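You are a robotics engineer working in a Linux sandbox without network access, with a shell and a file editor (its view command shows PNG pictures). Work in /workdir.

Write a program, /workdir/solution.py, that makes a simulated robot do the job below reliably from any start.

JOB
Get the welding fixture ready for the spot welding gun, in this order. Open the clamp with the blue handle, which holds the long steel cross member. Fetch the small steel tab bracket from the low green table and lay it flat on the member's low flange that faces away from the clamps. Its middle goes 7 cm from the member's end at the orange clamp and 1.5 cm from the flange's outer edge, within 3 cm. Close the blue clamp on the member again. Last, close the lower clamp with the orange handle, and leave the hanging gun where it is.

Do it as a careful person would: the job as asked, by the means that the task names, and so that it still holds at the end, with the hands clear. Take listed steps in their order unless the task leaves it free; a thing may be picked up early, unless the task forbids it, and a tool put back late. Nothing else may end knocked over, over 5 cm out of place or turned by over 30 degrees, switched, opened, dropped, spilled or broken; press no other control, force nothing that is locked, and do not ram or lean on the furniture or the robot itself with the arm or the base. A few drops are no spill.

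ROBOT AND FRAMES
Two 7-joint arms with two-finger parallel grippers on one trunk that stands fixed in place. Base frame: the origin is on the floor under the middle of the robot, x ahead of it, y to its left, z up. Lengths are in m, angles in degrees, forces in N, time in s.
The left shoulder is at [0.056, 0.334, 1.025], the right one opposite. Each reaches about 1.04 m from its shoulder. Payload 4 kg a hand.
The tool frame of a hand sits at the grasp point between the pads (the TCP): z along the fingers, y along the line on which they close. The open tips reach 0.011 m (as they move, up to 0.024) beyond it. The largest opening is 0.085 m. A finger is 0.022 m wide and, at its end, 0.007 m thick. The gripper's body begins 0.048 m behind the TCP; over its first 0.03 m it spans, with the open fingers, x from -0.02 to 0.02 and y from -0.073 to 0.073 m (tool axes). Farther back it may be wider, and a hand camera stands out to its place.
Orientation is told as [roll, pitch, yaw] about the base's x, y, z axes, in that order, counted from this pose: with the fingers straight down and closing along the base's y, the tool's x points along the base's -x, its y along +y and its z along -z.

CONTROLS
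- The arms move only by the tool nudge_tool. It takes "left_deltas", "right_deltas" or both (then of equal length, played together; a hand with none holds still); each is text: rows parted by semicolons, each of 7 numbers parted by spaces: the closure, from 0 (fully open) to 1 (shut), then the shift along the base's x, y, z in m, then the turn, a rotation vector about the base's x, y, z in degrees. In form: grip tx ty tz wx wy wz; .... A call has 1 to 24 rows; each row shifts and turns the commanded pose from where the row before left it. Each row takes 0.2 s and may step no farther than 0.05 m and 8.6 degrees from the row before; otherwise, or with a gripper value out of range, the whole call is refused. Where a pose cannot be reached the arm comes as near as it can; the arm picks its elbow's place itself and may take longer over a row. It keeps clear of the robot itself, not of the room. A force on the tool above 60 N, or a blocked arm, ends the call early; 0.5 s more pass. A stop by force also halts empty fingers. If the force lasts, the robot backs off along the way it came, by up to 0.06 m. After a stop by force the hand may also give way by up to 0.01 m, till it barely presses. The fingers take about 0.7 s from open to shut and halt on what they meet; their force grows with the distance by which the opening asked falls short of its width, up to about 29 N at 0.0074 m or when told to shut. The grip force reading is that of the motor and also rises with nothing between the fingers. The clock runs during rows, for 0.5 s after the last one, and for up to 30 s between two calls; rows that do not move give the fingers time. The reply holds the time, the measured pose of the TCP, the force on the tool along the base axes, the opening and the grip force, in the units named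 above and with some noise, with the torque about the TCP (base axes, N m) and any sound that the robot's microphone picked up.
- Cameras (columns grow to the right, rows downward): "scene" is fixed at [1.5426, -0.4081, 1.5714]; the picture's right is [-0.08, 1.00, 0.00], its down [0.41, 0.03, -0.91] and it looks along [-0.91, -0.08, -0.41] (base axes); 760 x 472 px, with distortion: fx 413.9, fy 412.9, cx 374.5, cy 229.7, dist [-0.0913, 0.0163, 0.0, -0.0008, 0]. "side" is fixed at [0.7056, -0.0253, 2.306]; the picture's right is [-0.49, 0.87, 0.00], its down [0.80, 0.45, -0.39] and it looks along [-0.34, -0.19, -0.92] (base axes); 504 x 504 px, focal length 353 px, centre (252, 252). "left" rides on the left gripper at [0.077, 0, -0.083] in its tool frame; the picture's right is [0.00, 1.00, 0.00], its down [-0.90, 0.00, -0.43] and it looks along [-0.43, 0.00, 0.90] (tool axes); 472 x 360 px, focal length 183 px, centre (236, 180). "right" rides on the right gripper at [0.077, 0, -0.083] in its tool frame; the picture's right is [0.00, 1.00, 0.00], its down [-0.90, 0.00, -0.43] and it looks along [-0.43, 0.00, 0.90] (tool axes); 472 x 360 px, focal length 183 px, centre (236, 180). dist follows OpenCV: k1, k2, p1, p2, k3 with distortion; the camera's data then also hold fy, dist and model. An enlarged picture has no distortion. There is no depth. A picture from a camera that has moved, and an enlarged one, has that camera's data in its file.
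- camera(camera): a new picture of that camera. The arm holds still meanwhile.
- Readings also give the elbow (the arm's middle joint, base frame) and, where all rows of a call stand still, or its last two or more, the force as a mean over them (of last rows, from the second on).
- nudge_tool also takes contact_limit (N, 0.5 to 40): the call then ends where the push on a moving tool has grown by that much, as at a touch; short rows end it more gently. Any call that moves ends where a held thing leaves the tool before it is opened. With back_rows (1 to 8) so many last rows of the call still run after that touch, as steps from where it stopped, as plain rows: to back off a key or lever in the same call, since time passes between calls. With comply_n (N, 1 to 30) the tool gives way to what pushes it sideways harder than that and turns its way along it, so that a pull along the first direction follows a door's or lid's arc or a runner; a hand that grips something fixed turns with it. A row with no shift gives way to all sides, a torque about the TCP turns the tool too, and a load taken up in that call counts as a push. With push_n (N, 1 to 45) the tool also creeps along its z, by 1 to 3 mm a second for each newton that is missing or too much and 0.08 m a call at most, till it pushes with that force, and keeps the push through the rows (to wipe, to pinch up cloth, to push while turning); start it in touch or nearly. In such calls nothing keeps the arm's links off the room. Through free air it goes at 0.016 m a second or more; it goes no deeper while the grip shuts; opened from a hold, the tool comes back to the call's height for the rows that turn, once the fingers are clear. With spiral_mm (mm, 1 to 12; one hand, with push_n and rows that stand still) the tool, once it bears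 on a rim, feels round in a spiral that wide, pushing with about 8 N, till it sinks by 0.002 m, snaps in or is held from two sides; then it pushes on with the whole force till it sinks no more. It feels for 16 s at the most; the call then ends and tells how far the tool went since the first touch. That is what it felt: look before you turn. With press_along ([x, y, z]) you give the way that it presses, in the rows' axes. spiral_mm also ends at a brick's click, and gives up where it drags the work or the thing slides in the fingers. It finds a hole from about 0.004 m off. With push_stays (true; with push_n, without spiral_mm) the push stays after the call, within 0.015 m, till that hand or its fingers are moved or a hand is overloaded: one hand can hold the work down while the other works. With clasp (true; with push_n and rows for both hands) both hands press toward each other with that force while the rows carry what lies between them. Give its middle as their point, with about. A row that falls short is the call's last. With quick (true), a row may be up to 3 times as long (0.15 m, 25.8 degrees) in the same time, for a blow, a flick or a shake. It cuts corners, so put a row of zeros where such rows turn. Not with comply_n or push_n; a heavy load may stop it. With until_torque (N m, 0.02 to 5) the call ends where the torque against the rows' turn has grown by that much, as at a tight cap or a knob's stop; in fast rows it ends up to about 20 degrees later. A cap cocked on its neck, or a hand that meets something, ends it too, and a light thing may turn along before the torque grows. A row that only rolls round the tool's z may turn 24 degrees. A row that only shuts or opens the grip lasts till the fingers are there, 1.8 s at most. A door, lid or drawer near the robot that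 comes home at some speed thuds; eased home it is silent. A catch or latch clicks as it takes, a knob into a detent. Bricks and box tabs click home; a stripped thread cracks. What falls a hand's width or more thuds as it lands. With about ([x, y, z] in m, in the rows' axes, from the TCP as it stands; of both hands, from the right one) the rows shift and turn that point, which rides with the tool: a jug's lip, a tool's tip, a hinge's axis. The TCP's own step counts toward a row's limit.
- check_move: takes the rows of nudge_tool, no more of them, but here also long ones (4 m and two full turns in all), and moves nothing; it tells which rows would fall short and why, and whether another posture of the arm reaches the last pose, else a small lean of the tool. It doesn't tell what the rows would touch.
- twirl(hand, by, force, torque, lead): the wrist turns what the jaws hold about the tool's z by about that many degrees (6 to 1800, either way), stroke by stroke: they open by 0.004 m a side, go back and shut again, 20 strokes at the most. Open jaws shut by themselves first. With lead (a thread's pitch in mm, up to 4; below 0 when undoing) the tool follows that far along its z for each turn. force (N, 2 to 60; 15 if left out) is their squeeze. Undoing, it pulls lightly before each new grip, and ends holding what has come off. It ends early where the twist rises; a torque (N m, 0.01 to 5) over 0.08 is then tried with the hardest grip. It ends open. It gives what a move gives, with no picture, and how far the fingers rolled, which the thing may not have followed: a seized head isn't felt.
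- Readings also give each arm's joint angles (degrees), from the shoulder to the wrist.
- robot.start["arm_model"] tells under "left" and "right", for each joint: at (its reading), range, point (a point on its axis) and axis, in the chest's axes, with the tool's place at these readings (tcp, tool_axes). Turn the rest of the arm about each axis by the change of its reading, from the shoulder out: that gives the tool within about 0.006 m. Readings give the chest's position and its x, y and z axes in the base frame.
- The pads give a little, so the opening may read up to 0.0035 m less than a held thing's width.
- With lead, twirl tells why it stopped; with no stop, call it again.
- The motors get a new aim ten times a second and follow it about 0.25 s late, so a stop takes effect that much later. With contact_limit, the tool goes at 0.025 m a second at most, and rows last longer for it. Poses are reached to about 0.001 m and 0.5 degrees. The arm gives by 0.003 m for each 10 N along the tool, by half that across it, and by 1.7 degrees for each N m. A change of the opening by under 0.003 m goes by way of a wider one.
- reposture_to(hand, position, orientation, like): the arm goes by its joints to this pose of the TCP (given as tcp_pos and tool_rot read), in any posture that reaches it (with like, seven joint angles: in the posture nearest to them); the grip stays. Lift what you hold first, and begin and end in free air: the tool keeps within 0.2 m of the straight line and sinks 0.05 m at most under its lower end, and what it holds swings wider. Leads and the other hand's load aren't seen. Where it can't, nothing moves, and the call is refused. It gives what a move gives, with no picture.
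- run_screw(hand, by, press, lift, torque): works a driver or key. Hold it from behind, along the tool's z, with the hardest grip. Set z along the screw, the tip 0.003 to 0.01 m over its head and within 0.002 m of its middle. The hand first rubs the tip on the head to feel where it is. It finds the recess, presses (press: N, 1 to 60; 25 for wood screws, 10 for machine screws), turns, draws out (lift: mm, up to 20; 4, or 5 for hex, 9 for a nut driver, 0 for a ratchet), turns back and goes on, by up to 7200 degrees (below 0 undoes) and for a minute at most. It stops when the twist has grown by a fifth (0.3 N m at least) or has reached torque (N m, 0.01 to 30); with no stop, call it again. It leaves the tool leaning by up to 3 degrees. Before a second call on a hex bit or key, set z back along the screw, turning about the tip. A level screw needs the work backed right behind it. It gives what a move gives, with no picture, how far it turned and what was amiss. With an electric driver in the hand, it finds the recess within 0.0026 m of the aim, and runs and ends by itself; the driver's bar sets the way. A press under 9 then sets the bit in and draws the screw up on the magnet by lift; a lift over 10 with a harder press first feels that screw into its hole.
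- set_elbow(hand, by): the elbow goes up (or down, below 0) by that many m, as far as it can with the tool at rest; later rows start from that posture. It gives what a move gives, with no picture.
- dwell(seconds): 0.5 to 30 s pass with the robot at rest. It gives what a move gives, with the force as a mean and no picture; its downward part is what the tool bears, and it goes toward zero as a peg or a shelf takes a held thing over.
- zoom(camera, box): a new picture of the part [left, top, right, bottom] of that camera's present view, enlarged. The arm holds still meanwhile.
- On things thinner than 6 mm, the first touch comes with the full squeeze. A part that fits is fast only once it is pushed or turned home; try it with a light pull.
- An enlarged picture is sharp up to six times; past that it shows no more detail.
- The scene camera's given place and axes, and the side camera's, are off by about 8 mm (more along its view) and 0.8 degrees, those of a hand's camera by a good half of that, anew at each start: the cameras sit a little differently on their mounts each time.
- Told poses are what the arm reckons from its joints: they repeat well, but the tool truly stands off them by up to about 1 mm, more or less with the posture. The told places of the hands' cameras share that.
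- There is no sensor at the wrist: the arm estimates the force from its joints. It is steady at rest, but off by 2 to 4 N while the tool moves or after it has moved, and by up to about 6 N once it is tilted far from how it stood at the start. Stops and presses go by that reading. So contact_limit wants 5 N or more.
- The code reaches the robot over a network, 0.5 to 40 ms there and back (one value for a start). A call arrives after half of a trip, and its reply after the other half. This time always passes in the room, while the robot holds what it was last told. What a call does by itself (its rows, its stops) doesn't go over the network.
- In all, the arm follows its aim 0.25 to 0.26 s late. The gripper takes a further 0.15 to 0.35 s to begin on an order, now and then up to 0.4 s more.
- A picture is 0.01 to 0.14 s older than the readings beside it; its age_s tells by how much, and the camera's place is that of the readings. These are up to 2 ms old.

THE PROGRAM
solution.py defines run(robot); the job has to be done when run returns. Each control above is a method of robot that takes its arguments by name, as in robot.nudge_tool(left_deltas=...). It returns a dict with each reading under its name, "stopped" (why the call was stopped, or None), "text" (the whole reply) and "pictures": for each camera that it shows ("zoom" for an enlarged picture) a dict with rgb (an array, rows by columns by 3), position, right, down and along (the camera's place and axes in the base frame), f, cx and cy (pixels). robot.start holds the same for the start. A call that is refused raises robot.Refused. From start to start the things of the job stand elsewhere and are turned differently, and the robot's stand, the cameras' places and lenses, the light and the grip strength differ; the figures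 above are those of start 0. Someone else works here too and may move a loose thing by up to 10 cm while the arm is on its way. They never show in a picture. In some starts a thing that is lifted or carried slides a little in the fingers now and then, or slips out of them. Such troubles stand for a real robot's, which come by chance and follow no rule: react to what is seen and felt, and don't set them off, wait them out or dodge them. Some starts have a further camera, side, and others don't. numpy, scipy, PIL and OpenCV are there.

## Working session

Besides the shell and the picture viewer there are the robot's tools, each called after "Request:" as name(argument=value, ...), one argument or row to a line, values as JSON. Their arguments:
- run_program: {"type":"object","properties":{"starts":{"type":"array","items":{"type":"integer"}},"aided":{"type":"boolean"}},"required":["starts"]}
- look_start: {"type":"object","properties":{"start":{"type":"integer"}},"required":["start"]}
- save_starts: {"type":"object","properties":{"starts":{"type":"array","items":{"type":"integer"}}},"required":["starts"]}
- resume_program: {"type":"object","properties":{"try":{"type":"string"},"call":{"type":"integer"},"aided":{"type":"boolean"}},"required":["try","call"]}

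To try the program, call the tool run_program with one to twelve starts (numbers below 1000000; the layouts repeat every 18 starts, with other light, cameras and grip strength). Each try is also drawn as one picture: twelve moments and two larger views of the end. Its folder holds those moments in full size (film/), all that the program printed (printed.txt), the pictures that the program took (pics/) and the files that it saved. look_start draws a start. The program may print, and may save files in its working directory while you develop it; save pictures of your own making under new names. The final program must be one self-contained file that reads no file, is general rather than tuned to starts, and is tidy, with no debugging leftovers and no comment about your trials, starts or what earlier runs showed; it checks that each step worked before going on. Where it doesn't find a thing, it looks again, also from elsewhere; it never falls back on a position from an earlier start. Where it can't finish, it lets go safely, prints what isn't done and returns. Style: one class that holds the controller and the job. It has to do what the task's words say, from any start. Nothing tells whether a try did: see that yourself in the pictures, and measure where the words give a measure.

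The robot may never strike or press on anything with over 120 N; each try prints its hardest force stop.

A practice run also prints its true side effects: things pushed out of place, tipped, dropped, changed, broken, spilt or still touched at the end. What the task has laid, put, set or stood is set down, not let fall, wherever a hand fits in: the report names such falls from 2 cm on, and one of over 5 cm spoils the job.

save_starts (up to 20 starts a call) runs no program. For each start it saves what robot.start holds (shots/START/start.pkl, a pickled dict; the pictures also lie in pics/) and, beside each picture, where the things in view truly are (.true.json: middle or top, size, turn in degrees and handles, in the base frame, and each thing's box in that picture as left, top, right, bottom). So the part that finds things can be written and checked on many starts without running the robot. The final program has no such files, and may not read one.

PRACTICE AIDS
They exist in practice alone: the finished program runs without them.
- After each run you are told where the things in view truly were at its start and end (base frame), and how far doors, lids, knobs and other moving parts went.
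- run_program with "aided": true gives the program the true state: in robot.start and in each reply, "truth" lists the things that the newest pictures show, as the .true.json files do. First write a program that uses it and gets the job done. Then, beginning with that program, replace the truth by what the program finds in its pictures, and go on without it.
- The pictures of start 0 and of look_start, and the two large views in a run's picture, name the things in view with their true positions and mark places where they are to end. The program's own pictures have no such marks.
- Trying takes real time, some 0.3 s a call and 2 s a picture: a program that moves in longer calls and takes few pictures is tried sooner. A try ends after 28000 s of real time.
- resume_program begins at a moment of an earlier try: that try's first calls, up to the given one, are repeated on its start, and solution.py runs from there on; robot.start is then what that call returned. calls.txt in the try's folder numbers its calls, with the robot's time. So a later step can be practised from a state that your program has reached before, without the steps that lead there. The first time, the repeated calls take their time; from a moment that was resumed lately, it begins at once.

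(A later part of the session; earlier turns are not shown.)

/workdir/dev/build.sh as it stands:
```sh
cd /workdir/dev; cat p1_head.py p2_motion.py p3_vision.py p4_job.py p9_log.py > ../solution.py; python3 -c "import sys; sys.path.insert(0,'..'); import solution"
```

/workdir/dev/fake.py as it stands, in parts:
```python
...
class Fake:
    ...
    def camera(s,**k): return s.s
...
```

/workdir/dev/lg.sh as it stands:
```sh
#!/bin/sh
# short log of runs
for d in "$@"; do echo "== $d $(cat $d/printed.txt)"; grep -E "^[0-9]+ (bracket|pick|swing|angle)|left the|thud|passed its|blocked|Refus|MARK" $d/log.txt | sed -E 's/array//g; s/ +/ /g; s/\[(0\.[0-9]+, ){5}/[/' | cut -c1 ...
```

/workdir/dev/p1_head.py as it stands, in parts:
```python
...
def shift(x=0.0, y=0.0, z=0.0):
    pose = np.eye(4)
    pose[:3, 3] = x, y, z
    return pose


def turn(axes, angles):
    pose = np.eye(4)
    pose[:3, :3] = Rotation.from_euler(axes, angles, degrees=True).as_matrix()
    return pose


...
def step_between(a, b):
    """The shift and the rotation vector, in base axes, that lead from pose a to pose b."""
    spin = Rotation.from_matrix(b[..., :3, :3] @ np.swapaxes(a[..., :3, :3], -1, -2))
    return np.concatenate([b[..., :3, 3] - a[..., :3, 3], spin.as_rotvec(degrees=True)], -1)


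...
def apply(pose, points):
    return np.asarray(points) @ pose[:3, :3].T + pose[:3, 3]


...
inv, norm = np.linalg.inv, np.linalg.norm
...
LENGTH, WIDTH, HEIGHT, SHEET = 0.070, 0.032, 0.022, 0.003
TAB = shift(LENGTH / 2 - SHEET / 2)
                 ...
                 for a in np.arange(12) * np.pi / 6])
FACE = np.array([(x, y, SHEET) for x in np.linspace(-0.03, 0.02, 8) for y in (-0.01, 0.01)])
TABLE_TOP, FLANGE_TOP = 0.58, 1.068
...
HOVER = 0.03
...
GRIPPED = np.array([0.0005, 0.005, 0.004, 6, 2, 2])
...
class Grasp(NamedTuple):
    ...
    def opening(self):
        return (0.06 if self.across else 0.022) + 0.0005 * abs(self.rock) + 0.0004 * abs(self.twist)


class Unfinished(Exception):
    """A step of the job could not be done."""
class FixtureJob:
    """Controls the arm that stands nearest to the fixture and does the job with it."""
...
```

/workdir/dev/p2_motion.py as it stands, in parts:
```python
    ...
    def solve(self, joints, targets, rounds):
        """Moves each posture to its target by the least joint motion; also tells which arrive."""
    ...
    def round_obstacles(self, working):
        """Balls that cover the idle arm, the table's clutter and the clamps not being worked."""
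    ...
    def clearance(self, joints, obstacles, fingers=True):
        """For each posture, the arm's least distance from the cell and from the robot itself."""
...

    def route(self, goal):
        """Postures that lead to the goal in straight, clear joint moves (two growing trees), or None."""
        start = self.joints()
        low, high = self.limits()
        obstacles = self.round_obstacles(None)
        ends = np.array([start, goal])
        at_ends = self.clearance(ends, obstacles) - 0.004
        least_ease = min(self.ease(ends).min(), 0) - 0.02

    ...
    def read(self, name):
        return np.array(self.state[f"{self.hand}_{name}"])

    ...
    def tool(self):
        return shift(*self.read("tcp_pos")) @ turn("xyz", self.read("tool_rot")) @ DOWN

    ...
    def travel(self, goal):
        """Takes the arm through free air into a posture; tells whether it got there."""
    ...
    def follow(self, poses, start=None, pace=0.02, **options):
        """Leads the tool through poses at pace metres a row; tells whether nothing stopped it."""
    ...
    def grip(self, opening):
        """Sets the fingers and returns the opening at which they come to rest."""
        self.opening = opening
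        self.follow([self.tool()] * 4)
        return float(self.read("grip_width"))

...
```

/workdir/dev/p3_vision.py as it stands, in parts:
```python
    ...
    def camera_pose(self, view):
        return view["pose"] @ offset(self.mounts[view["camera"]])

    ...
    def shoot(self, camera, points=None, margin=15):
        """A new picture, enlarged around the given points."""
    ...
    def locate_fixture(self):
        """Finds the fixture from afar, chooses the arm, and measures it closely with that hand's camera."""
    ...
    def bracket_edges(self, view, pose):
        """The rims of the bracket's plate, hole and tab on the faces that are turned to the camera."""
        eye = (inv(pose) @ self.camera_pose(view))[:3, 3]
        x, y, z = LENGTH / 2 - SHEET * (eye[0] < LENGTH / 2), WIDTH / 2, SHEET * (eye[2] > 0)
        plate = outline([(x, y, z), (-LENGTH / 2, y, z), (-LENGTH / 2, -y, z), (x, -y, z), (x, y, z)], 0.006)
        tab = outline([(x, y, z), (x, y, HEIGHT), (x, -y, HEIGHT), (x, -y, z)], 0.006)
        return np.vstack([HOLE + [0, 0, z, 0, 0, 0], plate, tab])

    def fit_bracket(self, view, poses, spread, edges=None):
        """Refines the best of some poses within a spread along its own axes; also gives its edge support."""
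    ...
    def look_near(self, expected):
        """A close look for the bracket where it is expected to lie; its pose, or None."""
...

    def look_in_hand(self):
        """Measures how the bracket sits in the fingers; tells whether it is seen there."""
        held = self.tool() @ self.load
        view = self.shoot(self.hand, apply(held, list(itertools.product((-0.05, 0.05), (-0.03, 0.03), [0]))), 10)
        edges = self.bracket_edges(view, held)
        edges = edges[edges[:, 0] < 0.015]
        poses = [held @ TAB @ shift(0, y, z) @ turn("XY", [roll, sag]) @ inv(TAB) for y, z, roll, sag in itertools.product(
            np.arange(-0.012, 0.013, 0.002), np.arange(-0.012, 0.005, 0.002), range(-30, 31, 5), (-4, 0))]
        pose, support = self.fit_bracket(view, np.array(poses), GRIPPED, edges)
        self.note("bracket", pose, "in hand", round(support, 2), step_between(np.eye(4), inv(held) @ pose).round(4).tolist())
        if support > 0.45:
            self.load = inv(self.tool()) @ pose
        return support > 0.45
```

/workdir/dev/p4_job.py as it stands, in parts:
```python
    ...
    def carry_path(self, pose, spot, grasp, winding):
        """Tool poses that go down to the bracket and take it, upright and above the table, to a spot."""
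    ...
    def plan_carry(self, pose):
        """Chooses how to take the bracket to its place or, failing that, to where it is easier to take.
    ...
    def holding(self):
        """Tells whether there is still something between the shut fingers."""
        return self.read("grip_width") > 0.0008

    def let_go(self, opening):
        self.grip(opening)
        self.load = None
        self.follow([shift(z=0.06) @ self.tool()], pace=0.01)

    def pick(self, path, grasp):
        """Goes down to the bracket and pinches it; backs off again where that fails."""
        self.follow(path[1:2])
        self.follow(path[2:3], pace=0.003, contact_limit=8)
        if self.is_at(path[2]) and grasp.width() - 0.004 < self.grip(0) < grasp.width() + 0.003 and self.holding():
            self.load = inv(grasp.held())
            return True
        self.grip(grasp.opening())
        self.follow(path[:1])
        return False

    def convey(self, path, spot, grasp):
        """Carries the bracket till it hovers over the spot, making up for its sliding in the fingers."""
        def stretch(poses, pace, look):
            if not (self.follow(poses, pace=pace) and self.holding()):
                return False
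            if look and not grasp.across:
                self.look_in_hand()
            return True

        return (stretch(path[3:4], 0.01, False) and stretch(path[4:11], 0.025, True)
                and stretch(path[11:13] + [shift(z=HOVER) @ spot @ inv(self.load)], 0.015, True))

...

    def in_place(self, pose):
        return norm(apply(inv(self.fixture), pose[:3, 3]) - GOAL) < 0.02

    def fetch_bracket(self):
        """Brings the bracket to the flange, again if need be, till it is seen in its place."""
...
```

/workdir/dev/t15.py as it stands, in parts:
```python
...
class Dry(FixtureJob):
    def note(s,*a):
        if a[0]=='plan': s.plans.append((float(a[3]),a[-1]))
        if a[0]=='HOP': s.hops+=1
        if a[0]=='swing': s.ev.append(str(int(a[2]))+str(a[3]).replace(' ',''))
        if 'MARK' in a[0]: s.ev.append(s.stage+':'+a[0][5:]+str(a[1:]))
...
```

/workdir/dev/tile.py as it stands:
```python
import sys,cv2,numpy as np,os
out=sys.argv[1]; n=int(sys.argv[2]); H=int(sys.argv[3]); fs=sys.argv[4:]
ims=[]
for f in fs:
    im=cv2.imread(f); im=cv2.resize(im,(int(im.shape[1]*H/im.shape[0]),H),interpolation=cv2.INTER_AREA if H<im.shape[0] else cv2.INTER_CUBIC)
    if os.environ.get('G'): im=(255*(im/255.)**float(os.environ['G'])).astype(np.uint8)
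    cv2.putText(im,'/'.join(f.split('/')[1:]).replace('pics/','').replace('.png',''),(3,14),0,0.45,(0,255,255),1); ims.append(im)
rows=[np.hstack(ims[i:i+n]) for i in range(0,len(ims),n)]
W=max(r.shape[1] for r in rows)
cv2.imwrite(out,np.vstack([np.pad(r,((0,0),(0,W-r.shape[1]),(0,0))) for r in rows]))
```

Request:
run_program(
  starts=[35,53,24,28,22,27],
  aided=true,
)

```text
start 35: the program ran to its end; ended at 260 s after 105 calls; force stops 0; side effects: none; picture: runs/017_start35/film.png
truly, at the start (base frame, m): blue clamp handle middle [0.451, -0.45, 1.278], turned to -0.0 degrees (shut 0.0, open 88.0); steel tab bracket middle [0.66, -0.232, 0.591], turned 90.0 degrees; weld spot on the fixture's member top [0.638, -0.322, 1.068], turned 90.0 degrees; orange clamp handle middle [0.463, -0.107, 0.88], turned to 88.0 degrees (shut 0.0, open 88.0); rack roller middle [0.625, 0.286, 0.757], turned to -1.7 degrees (shut 0.0, open 360.0); rack roller middle [0.625, 0.384, 0.778], turned to -1.8 degrees (shut 0.0, open 360.0); large blue tote middle [0.665, 0.517, 0.918], turned 82.0 degrees; black crate middle [0.68, 0.456, 1.454], turned 68.0 degrees; blue clamp arm middle [0.539, -0.45, 1.185], turned to -0.2 degrees (shut -3.0, open 91.0); rack roller middle [0.625, 0.481, 0.799], turned to -1.8 degrees (shut 0.0, open 360.0)
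truly, at the end (base frame, m): blue clamp handle middle [0.451, -0.45, 1.278], turned to -0.0 degrees (shut 0.0, open 88.0); steel tab bracket middle [0.639, -0.319, 1.078], turned 88.0 degrees; weld spot on the fixture's member top [0.638, -0.322, 1.068], turned 90.0 degrees; orange clamp handle middle [0.463, -0.186, 0.954], turned to -0.0 degrees (shut 0.0, open 88.0); rack roller middle [0.625, 0.286, 0.757], turned to -1.7 degrees (shut 0.0, open 360.0); rack roller middle [0.625, 0.384, 0.778], turned to -1.8 degrees (shut 0.0, open 360.0); large blue tote middle [0.665, 0.517, 0.918], turned 82.0 degrees; black crate middle [0.68, 0.456, 1.454], turned 68.0 degrees; blue clamp arm middle [0.539, -0.45, 1.185], turned to -0.2 degrees (shut -3.0, open 91.0); rack roller middle [0.625, 0.481, 0.799], turned to -1.8 degrees (shut 0.0, open 360.0)
truly, parts that move: blue clamp handle turns from 0 (shut) to 88 (open) degrees: -0 at the start, -0 to 88 on the way, -0 at the end; orange clamp handle turns from 0 (shut) to 88 (open) degrees: 88 at the start, 0 to 88 on the way, -0 at the end; rack roller turns from 0 (shut) to 360 (open) degrees: -1.7 at the start, -1.7 to -1.7 on the way, -1.7 at the end; rack roller turns from 0 (shut) to 360 (open) degrees: -1.8 at the start, -1.8 to -1.8 on the way, -1.8 at the end; blue clamp arm turns from -3 (shut) to 91 (open) degrees: -0.2 at the start, -0.2 to 88 on the way, -0.2 at the end; rack roller turns from 0 (shut) to 360 (open) degrees: -1.8 at the start, -1.8 to -1.8 on the way, -1.8 at the end; orange clamp arm turns from -3 (shut) to 91 (open) degrees: 88 at the start, -0.6 to 88 on the way, -0.6 at the end

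start 53: the program ran to its end; ended at 309 s after 118 calls; force stops 0; side effects: none; picture: runs/017_start53/film.png
truly, at the start (base frame, m): blue clamp handle middle [0.451, -0.45, 1.278], turned to -0.0 degrees (shut 0.0, open 88.0); steel tab bracket middle [0.66, -0.232, 0.591], turned 90.0 degrees; weld spot on the fixture's member top [0.638, -0.322, 1.068], turned 90.0 degrees; orange clamp handle middle [0.463, -0.107, 0.88], turned to 88.0 degrees (shut 0.0, open 88.0); rack roller middle [0.625, 0.286, 0.757], turned to -1.7 degrees (shut 0.0, open 360.0); rack roller middle [0.625, 0.384, 0.778], turned to -1.8 degrees (shut 0.0, open 360.0); large blue tote middle [0.665, 0.517, 0.918], turned 82.0 degrees; blue clamp arm middle [0.539, -0.45, 1.185], turned to -0.2 degrees (shut -3.0, open 91.0); black crate middle [0.68, 0.456, 1.454], turned 68.0 degrees; rack roller middle [0.625, 0.481, 0.799], turned to -1.8 degrees (shut 0.0, open 360.0)
truly, at the end (base frame, m): blue clamp handle middle [0.451, -0.45, 1.278], turned to -0.0 degrees (shut 0.0, open 88.0); steel tab bracket middle [0.637, -0.323, 1.078], turned 88.0 degrees; weld spot on the fixture's member top [0.638, -0.322, 1.068], turned 90.0 degrees; orange clamp handle middle [0.463, -0.186, 0.954], turned to 0.0 degrees (shut 0.0, open 88.0); rack roller middle [0.625, 0.286, 0.757], turned to -1.7 degrees (shut 0.0, open 360.0); rack roller middle [0.625, 0.384, 0.778], turned to -1.8 degrees (shut 0.0, open 360.0); large blue tote middle [0.665, 0.517, 0.918], turned 82.0 degrees; blue clamp arm middle [0.539, -0.45, 1.185], turned to -0.2 degrees (shut -3.0, open 91.0); black crate middle [0.68, 0.456, 1.454], turned 68.0 degrees; rack roller middle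 [0.625, 0.481, 0.799], turned to -1.8 degrees (shut 0.0, open 360.0)
truly, parts that move: blue clamp handle turns from 0 (shut) to 88 (open) degrees: -0 at the start, -0 to 88 on the way, -0 at the end; orange clamp handle turns from 0 (shut) to 88 (open) degrees: 88 at the start, 0 to 88 on the way, 0 at the end; rack roller turns from 0 (shut) to 360 (open) degrees: -1.7 at the start, -1.7 to -1.7 on the way, -1.7 at the end; rack roller turns from 0 (shut) to 360 (open) degrees: -1.8 at the start, -1.8 to -1.8 on the way, -1.8 at the end; blue clamp arm turns from -3 (shut) to 91 (open) degrees: -0.2 at the start, -0.2 to 88 on the way, -0.2 at the end; rack roller turns from 0 (shut) to 360 (open) degrees: -1.8 at the start, -1.8 to -1.8 on the way, -1.8 at the end; orange clamp arm turns from -3 (shut) to 91 (open) degrees: 88 at the start, -0.6 to 88 on the way, -0.6 at the end

start 24: the program ran to its end; ended at 190 s after 73 calls; force stops 0; side effects: none; picture: runs/017_start24/film.png
truly, at the start (base frame, m): blue clamp handle middle [0.451, -0.65, 1.278], turned to -0.0 degrees (shut 0.0, open 88.0); steel tab bracket middle [0.664, -0.439, 0.591], turned 90.0 degrees; weld spot on the fixture's member top [0.638, -0.522, 1.068], turned 90.0 degrees; orange clamp handle middle [0.463, -0.307, 0.88], turned to 88.0 degrees (shut 0.0, open 88.0); rack roller middle [0.625, 0.584, 0.43], turned to 0.0 degrees (shut 0.0, open 360.0); rack roller middle [0.625, 0.485, 0.421], turned to 0.0 degrees (shut 0.0, open 360.0); rack roller middle [0.625, 0.684, 0.439], turned to 0.0 degrees (shut 0.0, open 360.0); blue clamp arm middle [0.539, -0.65, 1.185], turned to -0.2 degrees (shut -3.0, open 91.0); rack roller middle [0.625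, 0.385, 0.412], turned to 0.0 degrees (shut 0.0, open 360.0); steel cross member middle [0.58, -0.61, 1.084], turned 90.0 degrees; rack roller middle [0.625, 0.783, 0.447], turned to 0.0 degrees (shut 0.0, open 360.0); orange clamp arm middle [0.463, -0.388, 0.936], turned to 88.0 degrees (shut -3.0, open 91.0); rack roller middle [0.625, 0.285, 0.404], turned to 0.0 degrees (shut 0.0, open 360.0)
truly, at the end (base frame, m): blue clamp handle middle [0.451, -0.65, 1.278], turned to -0.0 degrees (shut 0.0, open 88.0); steel tab bracket middle [0.639, -0.521, 1.078], turned 89.0 degrees; weld spot on the fixture's member top [0.638, -0.522, 1.068], turned 90.0 degrees; orange clamp handle middle [0.463, -0.386, 0.954], turned to -0.0 degrees (shut 0.0, open 88.0); rack roller middle [0.625, 0.584, 0.43], turned to 0.0 degrees (shut 0.0, open 360.0); rack roller middle [0.625, 0.485, 0.421], turned to 0.0 degrees (shut 0.0, open 360.0); rack roller middle [0.625, 0.684, 0.439], turned to 0.0 degrees (shut 0.0, open 360.0); blue clamp arm middle [0.539, -0.65, 1.185], turned to -0.2 degrees (shut -3.0, open 91.0); rack roller middle [0.625, 0.385, 0.412], turned to 0.0 degrees (shut 0.0, open 360.0); steel cross member middle [0.58, -0.61, 1.084], turned 90.0 degrees; rack roller middle [0.625, 0.783, 0.447], turned to 0.0 degrees (shut 0.0, open 360.0); orange clamp arm middle [0.463, -0.445, 0.875], turned to -0.6 degrees (shut -3.0, open 91.0); rack roller middle [0.625, 0.285, 0.404], turned to 0.0 degrees (shut 0.0, open 360.0)
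truly, parts that move: blue clamp handle turns from 0 (shut) to 88 (open) degrees: -0 at the start, -0 to 88 on the way, -0 at the end; orange clamp handle turns from 0 (shut) to 88 (open) degrees: 88 at the start, -0 to 88 on the way, -0 at the end; rack roller turns from 0 (shut) to 360 (open) degrees: 0 at the start, 0 to 0 on the way, 0 at the end; rack roller turns from 0 (shut) to 360 (open) degrees: 0 at the start, 0 to 0 on the way, 0 at the end; rack roller turns from 0 (shut) to 360 (open) degrees: 0 at the start, 0 to 0 on the way, 0 at the end; blue clamp arm turns from -3 (shut) to 91 (open) degrees: -0.2 at the start, -0.2 to 88 on the way, -0.2 at the end; rack roller turns from 0 (shut) to 360 (open) degrees: 0 at the start, 0 to 0 on the way, 0 at the end; rack roller turns from 0 (shut) to 360 (open) degrees: 0 at the start, 0 to 0 on the way, 0 at the end

start 28: the program ran to its end; ended at 177 s after 73 calls; force stops 0; side effects: none; picture: runs/017_start28/film.png
truly, at the start (base frame, m): blue clamp handle middle [0.451, -0.65, 1.278], turned to -0.0 degrees (shut 0.0, open 88.0); steel tab bracket middle [0.662, -0.451, 0.591], turned 90.0 degrees; weld spot on the fixture's member top [0.638, -0.522, 1.068], turned 90.0 degrees; orange clamp handle middle [0.463, -0.307, 0.88], turned to 88.0 degrees (shut 0.0, open 88.0); rack roller middle [0.625, 0.584, 0.43], turned to 0.0 degrees (shut 0.0, open 360.0); rack roller middle [0.625, 0.485, 0.421], turned to 0.0 degrees (shut 0.0, open 360.0); blue clamp arm middle [0.539, -0.65, 1.185], turned to -0.2 degrees (shut -3.0, open 91.0); rack roller middle [0.625, 0.385, 0.412], turned to 0.0 degrees (shut 0.0, open 360.0); steel cross member middle [0.58, -0.61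, 1.084], turned 90.0 degrees; orange clamp arm middle [0.463, -0.388, 0.936], turned to 88.0 degrees (shut -3.0, open 91.0); rack roller middle [0.625, 0.285, 0.404], turned to 0.0 degrees (shut 0.0, open 360.0)
truly, at the end (base frame, m): blue clamp handle middle [0.451, -0.65, 1.278], turned to -0.0 degrees (shut 0.0, open 88.0); steel tab bracket middle [0.639, -0.521, 1.078], turned 89.0 degrees; weld spot on the fixture's member top [0.638, -0.522, 1.068], turned 90.0 degrees; orange clamp handle middle [0.463, -0.386, 0.954], turned to 0.0 degrees (shut 0.0, open 88.0); rack roller middle [0.625, 0.584, 0.43], turned to 0.0 degrees (shut 0.0, open 360.0); rack roller middle [0.625, 0.485, 0.421], turned to 0.0 degrees (shut 0.0, open 360.0); blue clamp arm middle [0.539, -0.65, 1.185], turned to -0.2 degrees (shut -3.0, open 91.0); rack roller middle [0.625, 0.385, 0.412], turned to 0.0 degrees (shut 0.0, open 360.0); steel cross member middle [0.58, -0.61, 1.084], turned 90.0 degrees; orange clamp arm middle [0.463, -0.445, 0.875], turned to -0.6 degrees (shut -3.0, open 91.0); rack roller middle [0.625, 0.285, 0.404], turned to 0.0 degrees (shut 0.0, open 360.0)
truly, parts that move: blue clamp handle turns from 0 (shut) to 88 (open) degrees: -0 at the start, -0 to 88 on the way, -0 at the end; orange clamp handle turns from 0 (shut) to 88 (open) degrees: 88 at the start, 0 to 88 on the way, 0 at the end; rack roller turns from 0 (shut) to 360 (open) degrees: 0 at the start, 0 to 0 on the way, 0 at the end; rack roller turns from 0 (shut) to 360 (open) degrees: 0 at the start, 0 to 0 on the way, 0 at the end; blue clamp arm turns from -3 (shut) to 91 (open) degrees: -0.2 at the start, -0.2 to 88 on the way, -0.2 at the end; rack roller turns from 0 (shut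) to 360 (open) degrees: 0 at the start, 0 to 0 on the way, 0 at the end; orange clamp arm turns from -3 (shut) to 91 (open) degrees: 88 at the start, -0.6 to 88 on the way, -0.6 at the end; rack roller turns from 0 (shut) to 360 (open) degrees: 0 at the start, 0 to 0 on the way, 0 at the end

start 22: the program ran to its end; ended at 272 s after 88 calls; force stops 0; side effects: bracket on the floor; bracket was dropped, not set down; bracket doesn't lie flat; picture: runs/017_start22/film.png
truly, at the start (base frame, m): blue clamp handle middle [0.501, -0.6, 1.278], turned to -0.0 degrees (shut 0.0, open 88.0); steel tab bracket middle [0.796, -0.408, 0.591], turned 90.0 degrees; weld spot on the fixture's member top [0.688, -0.472, 1.068], turned 90.0 degrees; orange clamp handle middle [0.513, -0.257, 0.88], turned to 88.0 degrees (shut 0.0, open 88.0); orange clamp arm middle [0.513, -0.338, 0.936], turned to 88.0 degrees (shut -3.0, open 91.0); steel cross member middle [0.63, -0.56, 1.084], turned 90.0 degrees; blue clamp arm middle [0.589, -0.6, 1.185], turned to -0.2 degrees (shut -3.0, open 91.0)
truly, at the end (base frame, m): blue clamp handle middle [0.412, -0.6, 1.194], turned to 88.0 degrees (shut 0.0, open 88.0); steel tab bracket middle [1.512, 0.222, 0.002], turned -12.0 degrees; weld spot on the fixture's member top [0.688, -0.472, 1.068], turned 90.0 degrees; orange clamp handle middle [0.513, -0.257, 0.88], turned to 88.0 degrees (shut 0.0, open 88.0); orange clamp arm middle [0.513, -0.338, 0.936], turned to 88.0 degrees (shut -3.0, open 91.0); blue clamp arm middle [0.507, -0.6, 1.279], turned to 88.0 degrees (shut -3.0, open 91.0); steel cross member middle [0.63, -0.56, 1.084], turned 90.0 degrees
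truly, parts that move: blue clamp handle turns from 0 (shut) to 88 (open) degrees: -0 at the start, -0 to 88 on the way, 88 at the end; orange clamp handle turns from 0 (shut) to 88 (open) degrees: 88 at the start, 88 to 88 on the way, 88 at the end; orange clamp arm turns from -3 (shut) to 91 (open) degrees: 88 at the start, 88 to 88 on the way, 88 at the end; blue clamp arm turns from -3 (shut) to 91 (open) degrees: -0.2 at the start, -0.2 to 88 on the way, 88 at the end; rack roller turns from 0 (shut) to 360 (open) degrees: -1.7 at the start, -1.7 to -1.7 on the way, -1.7 at the end
Not done: laying the bracket on the flange, closing the blue clamp, closing the orange clamp, the last check (the bracket is not to be found).

start 27: the program ran to its end; ended at 214 s after 76 calls; force stops 0; side effects: none; picture: runs/017_start27/film.png
truly, at the start (base frame, m): blue clamp handle middle [0.5, 0.601, 1.278], turned to -0.0 degrees (shut 0.0, open 88.0); steel tab bracket middle [0.291, 0.827, 0.591], turned -180.0 degrees; weld spot on the fixture's member top [0.372, 0.788, 1.068], turned -180.0 degrees; orange clamp handle middle [0.157, 0.613, 0.88], turned to 88.0 degrees (shut 0.0, open 88.0); orange clamp arm middle [0.238, 0.613, 0.936], turned to 88.0 degrees (shut -3.0, open 91.0); steel cross member middle [0.46, 0.73, 1.084], turned 180.0 degrees; blue clamp arm middle [0.5, 0.689, 1.185], turned to -0.2 degrees (shut -3.0, open 91.0)
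truly, at the end (base frame, m): blue clamp handle middle [0.5, 0.601, 1.278], turned to -0.0 degrees (shut 0.0, open 88.0); steel tab bracket middle [0.369, 0.786, 1.078], turned 0.0 degrees; weld spot on the fixture's member top [0.372, 0.788, 1.068], turned -180.0 degrees; orange clamp handle middle [0.236, 0.613, 0.954], turned to 0.1 degrees (shut 0.0, open 88.0); orange clamp arm middle [0.295, 0.613, 0.875], turned to -0.6 degrees (shut -3.0, open 91.0); steel cross member middle [0.46, 0.73, 1.084], turned 180.0 degrees; blue clamp arm middle [0.5, 0.689, 1.185], turned to -0.2 degrees (shut -3.0, open 91.0)
truly, parts that move: blue clamp handle turns from 0 (shut) to 88 (open) degrees: -0 at the start, -0 to 87 on the way, -0 at the end; orange clamp handle turns from 0 (shut) to 88 (open) degrees: 88 at the start, 0.1 to 88 on the way, 0.1 at the end; orange clamp arm turns from -3 (shut) to 91 (open) degrees: 88 at the start, -0.6 to 88 on the way, -0.6 at the end; blue clamp arm turns from -3 (shut) to 91 (open) degrees: -0.2 at the start, -0.2 to 86.4 on the way, -0.2 at the end; rack roller turns from 0 (shut) to 360 (open) degrees: -1.7 at the start, -1.7 to -1.7 on the way, -1.7 at the end; moving electrode arm turns from 0 (shut) to 5 (open) degrees: -0 at the start, -0 to -0 on the way, -0 at the end
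```

```bash
cd /workdir/runs && W=190 sh ../dev/lg.sh 017_start22; sed -E 's/array//g; s/ +/ /g' 017_start22/log.txt | grep -A14 " pick " | grep -E "nudge" | cut -c1-260;  W=110 sh ../dev/lg.sh 017_start35 017_start53 | grep -v angle; ls 017_start22/film; ls 017_start22/pics/*.png | xargs -n1 basename | tr '\n' ' '
```

```text
== 017_start22 Not done: laying the bracket on the flange, closing the blue clamp, closing the orange clamp, the last check (the bracket is not to be found).
11 swing blue 88.0 (-90, 75, 75, 180)
22 angle blue right 86.5 0.57 TRUE 88.0
25 angle blue right 88.5 0.75 TRUE 88.0
28 bracket (([0.295, 0.191, 0.591]), 90.3, 0.1) [0.4, 0.44, 0.65] ERR [ 1.7 0.1 -1.9] 90.0 0 AT [0.293 0.191 0.593]
28 pick (False, -20, 0, 10, 0) 0 [0.19 0.13 1.07]
32 bracket (([0.296, 0.191, 0.59 ]), 89.9, 0.3) near 0.63 ERR [ 2.2 -0.1 -2.3] 90.0 0 AT [0.293 0.191 0.593]
37 nudge 105.7 [0.2934 0.2473 0.8108] F [-0.2 -0.4 2. ] w 0.0 32.3 gap [0.022] ['stopped in row 8 (right hand): the held thing left the tool; the commanded pose is now the measured one']
42 bracket (([0.313, 0.178, 0.591]), 7.0, 0.0) [0.42, 0.42, 0.67] ERR [ 3. 1.5 -1.8] 7.0 0 AT [0.31 0.176 0.593]
42 pick (False, -28, 180, -15, 0) 0 [0.29 0.23 0.58]
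45 bracket (([0.313, 0.179, 0.591]), 7.1, 0.0) near 0.72 ERR [ 3.4 2.7 -2.3] 7.0 0 AT [0.31 0.176 0.593]
51 bracket (([0.294, 0.219, 0.609]), 51.0, 32.0) in hand 0.8 [0.0, -0.0, -0.012, 31.3344, -0.5232, -0.1446] ERR [ 2.7 0.9 -12.9] 51.0 5 AT [0.291 0.218 0.622]
52 nudge 150.9 [0.2828 0.27 0.6479] F [-0.3 0.9 -0.1] w 0.0025 37.9 gap [-0.01] ['the right forearm leant on something, up to 63 N', 'hardest press of base, trunk or arm so far: 40 N', 'stop
54 nudge 158.8 [0.3495 0.2268 0.6911] F [ 0. 0.2 -2.6] w 0.0025 38.2 gap [0.035] ['the right forearm leant on something, up to 70 N', 'hardest press of base, trunk or arm so far: 69 N', 'sto
55 nudge 164.6 [0.3572 0.2365 0.7184] F [ 1.5 0.4 -0.4] w 0.0025 38.3 gap [0.018] ['the right forearm leant on something, up to 61 N', 'hardest press of base, trunk or arm so far: 69 N', 'st
57 nudge 174.9 [0.3604 0.2284 0.7376] F [ 0.7 1. -1. ] w 0.0025 38.2 gap [0.016] ['the right forearm leant on something, up to 71 N', 'hardest press of base, trunk or arm so far: 71 N', 'sto
58 nudge 176.9 [0.3608 0.2269 0.7395] F [ 1.3 0.4 -0.2] w 0.0505 0.1 gap [0.016] ['the right forearm leant on something, up to 14 N', 'heard: thud, thud, thud', 'hardest press of base, trunk
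62 bracket (([0.262, 0.036, 0.591]), 40.1, 0.0) [0.34, 0.37, 0.41] ERR [-747.9 -785.4 587.1] -12.0 164 AT [1.007 0.824 0.004]
66 bracket (([0.202, 0.182, 1.079]), 179.3, 0.0) flange 0.37 ERR [-807.6 -638.9 1075.2] -12.0 164 AT [1.007 0.824 0.004]
70 bracket (([0.265, 0.035, 0.591]), 34.6, 0.0) [0.33, 0.34, 0.4] ERR [-745.2 -786.1 587.2] -12.0 164 AT [1.007 0.824 0.004]
73 bracket (([0.26 , 0.06 , 0.591]), -53.5, 0.0) [0.27, 0.35, 0.35] ERR [-749.9 -760.7 587.2] -12.0 164 AT [1.007 0.824 0.004]
75 bracket (([0.284, 0.004, 0.591]), 36.5, 0.0) [0.21, 0.23, 0.29] ERR [-726.6 -817. 587.2] -12.0 164 AT [1.007 0.824 0.004]
81 bracket (([0.184, 0.164, 1.079]), -89.9, 0.0) flange 0.38 ERR [-825.6 -656.6 1075.2] -12.0 164 AT [1.007 0.824 0.004]
85 bracket (([0.118, 0.2 , 0.591]), 53.2, 0.0) [0.22, 0.24, 0.31] ERR [-891.8 -620.6 587.1] -12.0 164 AT [1.007 0.824 0.004]
29 nudge 88.4 [0.2008 0.2192 0.8329] F [0.1 0.3 0. ] w 0.0273 0.0 gap [0.022] []
33 nudge 97.1 [0.2773 0.2349 0.6394] F [ 0.1 0. -0.1] w 0.0273 0.1 gap [0.042] []
34 nudge 99.9 [0.2871 0.2307 0.6108] F [ 0.5 -0.2 0.7] w 0.0273 0.0 gap [0.03] []
35 nudge 101.8 [0.2871 0.2308 0.6106] F [ 0.3 -0.3 0.5] w 0.0025 37.4 gap [0.029] []
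36 nudge 103.5 [0.2704 0.2385 0.6578] F [ 0.5 -0.1 -1.5] w 0.0025 37.6 gap [0.031] []
37 nudge 105.7 [0.2934 0.2473 0.8108] F [-0.2 -0.4 2. ] w 0.0 32.3 gap [0.022] ['stopped in row 8 (right hand): the held thing left the tool; the commanded pose is now the measured one']
38 nudge 107.6 [0.2914 0.2466 0.8069] F [ 0.3 0.3 -0.5] w 0.0499 0.0 gap [0.021] []
39 nudge 109.3 [0.2915 0.2471 0.8667] F [ 0.4 -0.1 -2.6] w 0.0499 0.1 gap [0.019] []
43 nudge 134.2 [0.2006 0.219 0.8331] F [ 0.5 0.5 -0.2] w 0.0301 0.0 gap [0.023] []
46 nudge 138.1 [0.3268 0.2065 0.6374] F [-0.1 0.1 0. ] w 0.0301 0.1 gap [0.045] []
47 nudge 140.9 [0.3377 0.1948 0.6136] F [-0.6 1.3 3.5] w 0.0301 0.0 gap [0.02] []
48 nudge 143.2 [0.3377 0.1928 0.6166] F [-0.3 -1. 6.7] w 0.0053 41.0 gap [0.021] []
49 nudge 144.7 [0.3218 0.2166 0.6478] F [ 0.1 0. -1.5] w 0.0025 38.4 gap [0.058] []
50 nudge 148.1 [0.3 0.2537 0.6456] F [ 0.6 0.1 -0.7] w 0.0025 37.8 gap [0.056] []
52 nudge 150.9 [0.2828 0.27 0.6479] F [-0.3 0.9 -0.1] w 0.0025 37.9 gap [-0.01] ['the right forearm leant on something, up to 63 N', 'hardest press of base, trunk or arm so far: 40 N', 'stops so far: 1', 'stopped in row 10 (right hand): the arm was blocked (fo
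53 nudge 156.3 [0.3228 0.2149 0.6534] F [ 0.4 0. -0.5] w 0.0025 38.1 gap [0.061] ['hardest press of base, trunk or arm so far: 40 N', 'stops so far: 1']
54 nudge 158.8 [0.3495 0.2268 0.6911] F [ 0. 0.2 -2.6] w 0.0025 38.2 gap [0.035] ['the right forearm leant on something, up to 70 N', 'hardest press of base, trunk or arm so far: 69 N', 'stops so far: 2', 'stopped in row 5 (right hand): the arm was blocked (fo
55 nudge 164.6 [0.3572 0.2365 0.7184] F [ 1.5 0.4 -0.4] w 0.0025 38.3 gap [0.018] ['the right forearm leant on something, up to 61 N', 'hardest press of base, trunk or arm so far: 69 N', 'stops so far: 3', 'stopped in row 23 (right hand): the arm was blocked (
== 017_start35 
11 swing blue 44.0 (-90, 75, 88, 180)
24 swing blue 88.0 (-105, 48, 48, 180)
39 bracket (([0.21 , 0.217, 0.591]), 90.2, 0.0) [0.37, 0.37, 0.62] ERR [-0.2 0.6 -2. ] 90.0 0 AT [0.21 0.216 0
39 pick (False, -15, 0, 20, 0) 0 [0.19 0.13 1.07]
42 bracket (([0.21 , 0.216, 0.591]), 90.1, 0.3) near 0.65 ERR [-0.6 -0.3 -2.2] 90.0 0 AT [0.21 0.216 0.593]
48 bracket (([0.265, 0.186, 1.075]), 90.8, 7.8) in hand 0.79 [0.0005, 0.0006, -0.0086, 1.6945, 1.6095, 0.9072]
50 bracket (([0.19 , 0.13 , 1.109]), 90.6, 1.2) in hand 0.65 [0.0001, -0.0002, 0.0005, -1.0231, 0.3537, 0.2922
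55 bracket (([0.19 , 0.129, 1.079]), 88.3, 0.1) near 0.61 ERR [ 0.7 -0.4 -1.4] 88.0 0 AT [0.189 0.129 1.08 ]
56 swing blue 0.0 (-105, 88, 88, 0)
69 swing orange 44.0 (-30, -20, -60, 0)
82 swing orange 0.0 (0, 20, -60, 180)
99 bracket (([0.189, 0.129, 1.079]), 88.8, 0.2) flange 0.62 ERR [ 0. -0.2 -1.3] 88.0 0 AT [0.189 0.129 1.08 ]
== 017_start53 
10 swing blue 44.0 (-90, 88, 75, 180)
22 swing blue 88.0 (-105, 35, 62, 0)
41 bracket (([0.21 , 0.219, 0.591]), 90.2, 0.0) [0.34, 0.35, 0.67] ERR [ 0.2 -1.2 -2.6] 90.0 0 AT [0.21 0.22 0
41 pick (False, -15, 0, 20, 0) 0 [0.19 0.13 1.07]
47 bracket (([0.21 , 0.216, 0.591]), 89.4, 0.1) near 0.65 ERR [ 0.2 -4. -2.4] 90.0 0 AT [0.21 0.22 0.594]
53 bracket (([0.266, 0.187, 1.082]), 90.4, 7.9) in hand 0.81 [0.0001, -0.0025, -0.0013, -3.0653, 1.7506, 0.784
55 bracket (([0.191, 0.13 , 1.109]), 90.2, 0.8) in hand 0.7 [0.0002, -0.0003, -0.0001, 0.1469, 0.8, 0.663] ERR
60 bracket (([0.188, 0.127, 1.078]), 87.7, 0.2) near 0.62 ERR [ 0.3 -1.2 -2.1] 88.0 0 AT [0.187 0.129 1.081]
61 swing blue 43.75 (90, 35, 62, 180)
76 swing blue 0.0 (-90, 75, 88, 0)
92 swing orange 0.0 (-30, 20, -60, 0)
109 bracket (([0.187, 0.127, 1.079]), 89.4, 0.2) flange 0.53 ERR [-0.5 -1.7 -1.7] 88.0 0 AT [0.187 0.129 1.081
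00_0s.png
01_26s.png
02_47s.png
03_59s.png
04_81s.png
05_94s.png
06_112s.png
07_143s.png
08_175s.png
09_196s.png
10_247s.png
11_272s.png
000_left.png 000_right.png 000_scene.png 000_side.png 001_zoom.png 002_zoom.png 005_zoom.png 009_zoom.png 013_zoom.png 029_zoom.png 034_zoom.png 038_zoom.png 044_zoom.png 057_zoom.png 061_zoom.png 068_zoom.png 083_zoom.png 088_zoom.png 092_zoom.png 096_zoom.png 099_zoom.png 105_zoom.png 110_zoom.png 
```

```bash
cd /workdir; sed -E 's/array//g; s/ +/ /g' runs/017_start22/log.txt | awk '$1>=42 && $1<=44' | grep -E "plan|HOP" | cut -c1-200; R=runs/017_start22; G=0.7 python3 dev/tile.py /tmp/a.png 3 360 $R/pics/061_zoom.png $R/pics/068_zoom.png $R/film/08_175s.png
```

```text
42 plan 20 gap 0.018 slack 0.27 [ 20. 84. 44. 44. -18. 46. 87.]
44 HOP right [[29.0, 54.0, 43.7, 82.3, -20.5, 37.3, 99.6], [20.1, 84.2, 43.6, 43.6, -18.1, 46.1, 86.7], [19.9, 84.4, 43.5, 43.1, -17.8, 46.5, 86.3]]
```

View /tmp/a.png

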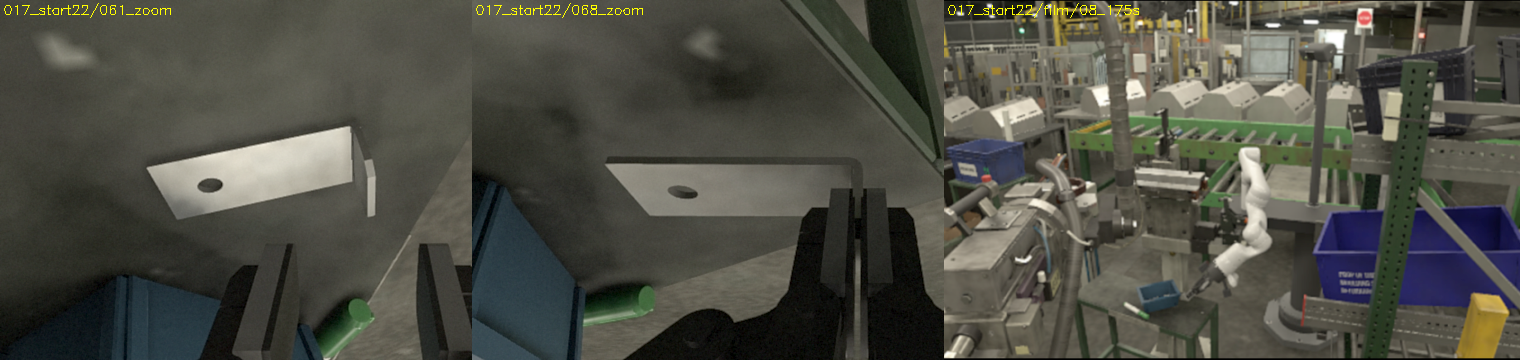

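```bash
cd /workdir/dev && python3 - <<'E'
h=open('p1_head.py').read()
h=h.replace('''FACE = np.array(''','''CORNERS = np.array([(x, y, z) for x, z in ((-LENGTH / 2, 0), (LENGTH / 2, 0), (LENGTH / 2, HEIGHT))
                    for y in (-WIDTH / 2, WIDTH / 2)])
FACE = np.array(''',1)
open('p1_head.py','w').write(h)

m=open('p2_motion.py').read()
m=m.replace('''    def route(self, goal):''','''    def keeps_clear(self, path):
        """Tells whether the arm, as it stands now, can follow a tool path without touching anything."""
        joints = list(itertools.accumulate(path, lambda last, pose: self.solve(last, pose[None], 4)[0],
                                           initial=self.joints()[None]))
        return self.clearance(np.vstack(joints), self.round_obstacles(None), fingers=False).min() > 0.002

    def route(self, goal):''')
open('p2_motion.py','w').write(m)

v=open('p3_vision.py').read()
a=v.index('    def look_in_hand(')
v=v[:a]+'''    def look_in_hand(self):
        """Measures how the bracket sits in the fingers, leaving out poses that would show it edge on."""
        held = self.tool() @ self.load
        view = self.shoot(self.hand, apply(held, list(itertools.product((-0.05, 0.05), (-0.03, 0.03), [0]))), 10)
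        edges = self.bracket_edges(view, held)
        slides = itertools.product(np.arange(-0.012, 0.013, 0.002), np.arange(-0.012, 0.005, 0.002), range(-20, 21, 5), (-4, 0))
        poses = np.array([held @ TAB @ shift(0, y, z) @ turn("XY", [roll, sag]) @ inv(TAB) for y, z, roll, sag in slides])
        eyes = (inv(poses) @ self.camera_pose(view))[:, :3, 3]
        facing = eyes[:, 2] / norm(eyes, axis=1)
        pose, support = self.fit_bracket(view, poses[facing >= min(0.33, facing.max())], GRIPPED, edges[edges[:, 0] < 0.015])
        self.note("bracket", pose, "in hand", round(support, 2), step_between(np.eye(4), inv(held) @ pose).round(3).tolist())
        if support > 0.5:
            self.load = inv(self.tool()) @ pose

'''
open('p3_vision.py','w').write(v)

j=open('p4_job.py').read()
a=j.index('    def convey('); b=j.index('    def in_place(')
j=j[:a]+'''    def touchdown(self, tool, spot):
        """The tool's pose, turned like the given one, in which the bracket as held meets the spot."""
        held = tool @ self.load
        return shift(*spot[:3, 3] - [*held[:2, 3], apply(held, CORNERS)[:, 2].min()]) @ tool

    def convey(self, path, spot):
        """Carries the bracket till it hovers over the spot; on the way to the flange it watches for sliding."""
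        def stretch(poses, pace, look):
            arrived = self.follow(poses, pace=pace) and self.holding()
            if arrived and look and self.in_place(spot):
                self.look_in_hand()
            return arrived

        return (stretch(path[3:4], 0.01, False) and stretch(path[4:11], 0.025, True)
                and stretch(path[11:13] + [shift(z=HOVER) @ self.touchdown(path[-1], spot)], 0.015, True))

    def lower(self, laid):
        """Lowers the tool to a pose; tells whether the bracket is felt to rest at about that height."""
        self.follow([shift(z=0.012) @ laid], pace=0.004, contact_limit=8)
        for _ in range(2):
            touched = not self.follow([shift(z=-0.015) @ laid], pace=0.0012, contact_limit=6)
            if self.tool()[2, 3] - laid[2, 3] < 0.01:
                return touched and self.holding()
        return False

    def put_back(self, path):
        """Frees the fingers; a bracket that they still hold first goes back to where it was taken."""
        if self.holding():
            nearest = norm(step_between(np.array(path[:-1]), self.tool())[:, :3], axis=1).argmin()
            self.follow(path[nearest:2:-1], pace=0.015)
            self.lower(path[2])
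            self.let_go(path[0] @ inv(path[2]))
        self.grip(0.05)
        self.load = None

    def carry_bracket(self, pose):
        """Picks the bracket up and lays it down elsewhere; where it is then seen to lie, or None."""
        spot, grasp, winding, posture = self.plan_carry(pose)
        self.note("pick", tuple(grasp), winding, apply(inv(self.fixture), spot[:3, 3]).round(2))
        self.grip(grasp.opening())
        pose = self.look_near(pose) if self.travel(posture) else None
        if pose is None:
            return None
        path = self.carry_path(pose, spot, grasp, winding)
        if not self.keeps_clear(path):
            self.note("MARK not clear")
            return pose
        try:
            if self.pick(path, grasp) and self.convey(path, spot) and self.lower(self.touchdown(path[-1], spot)):
                self.let_go(shift(z=0.05))
                return self.look_near(spot)
        finally:
            if self.load is not None:
                self.put_back(path)
        return None

'''+j[b:]
a=j.index('    def let_go('); b=j.index('    def pick(')
j=j[:a]+'''    def let_go(self, retreat):
        self.grip(self.read("grip_width") + 0.02)
        self.load = None
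        self.follow([retreat @ self.tool()], pace=0.01)

'''+j[b:]
open('p4_job.py','w').write(j)
E
cat > p9_chaos.py <<'E'


def _chaos_convey(self, path, spot):
    if not self.in_place(spot): return _convey(self, path, spot)
    self.drops = getattr(self, 'drops', 0) + 1
    if self.drops > 5: raise Unfinished('enough')
    k = int(self.dice.integers(5, 12))
    self.follow(path[3:4], pace=0.01); self.follow(path[4:k], pace=0.025)
    self.opening = 0.012
    self.follow(path[k:k + 1], pace=0.015); self.grip(0.012); self.grip(0)
    self.robot.camera(camera='scene'); t = self.robot.T['steel tab bracket']
    self.note('MARK drop from', apply(inv(self.fixture), self.read('tcp_pos')).round(2), 'to', apply(inv(self.fixture), t['centre']).round(3), t['yaw'], t['tilt'])
    if t['centre'][2] < .3: raise Unfinished('floor')
    return False
_convey = FixtureJob.convey; FixtureJob.convey = _chaos_convey
def _chaos_work(self):
    self.dice = np.random.default_rng(int(abs(self.robot.start['pictures']['scene']['position'][0]) * 1e4))
    try:
        self.locate_fixture(); self.fetch_bracket()
    except Unfinished as e: print(e)
FixtureJob.work = _chaos_work
E
sh build.sh; cat p9_chaos.py >> ../solution.py
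```

```text
(no output)
```

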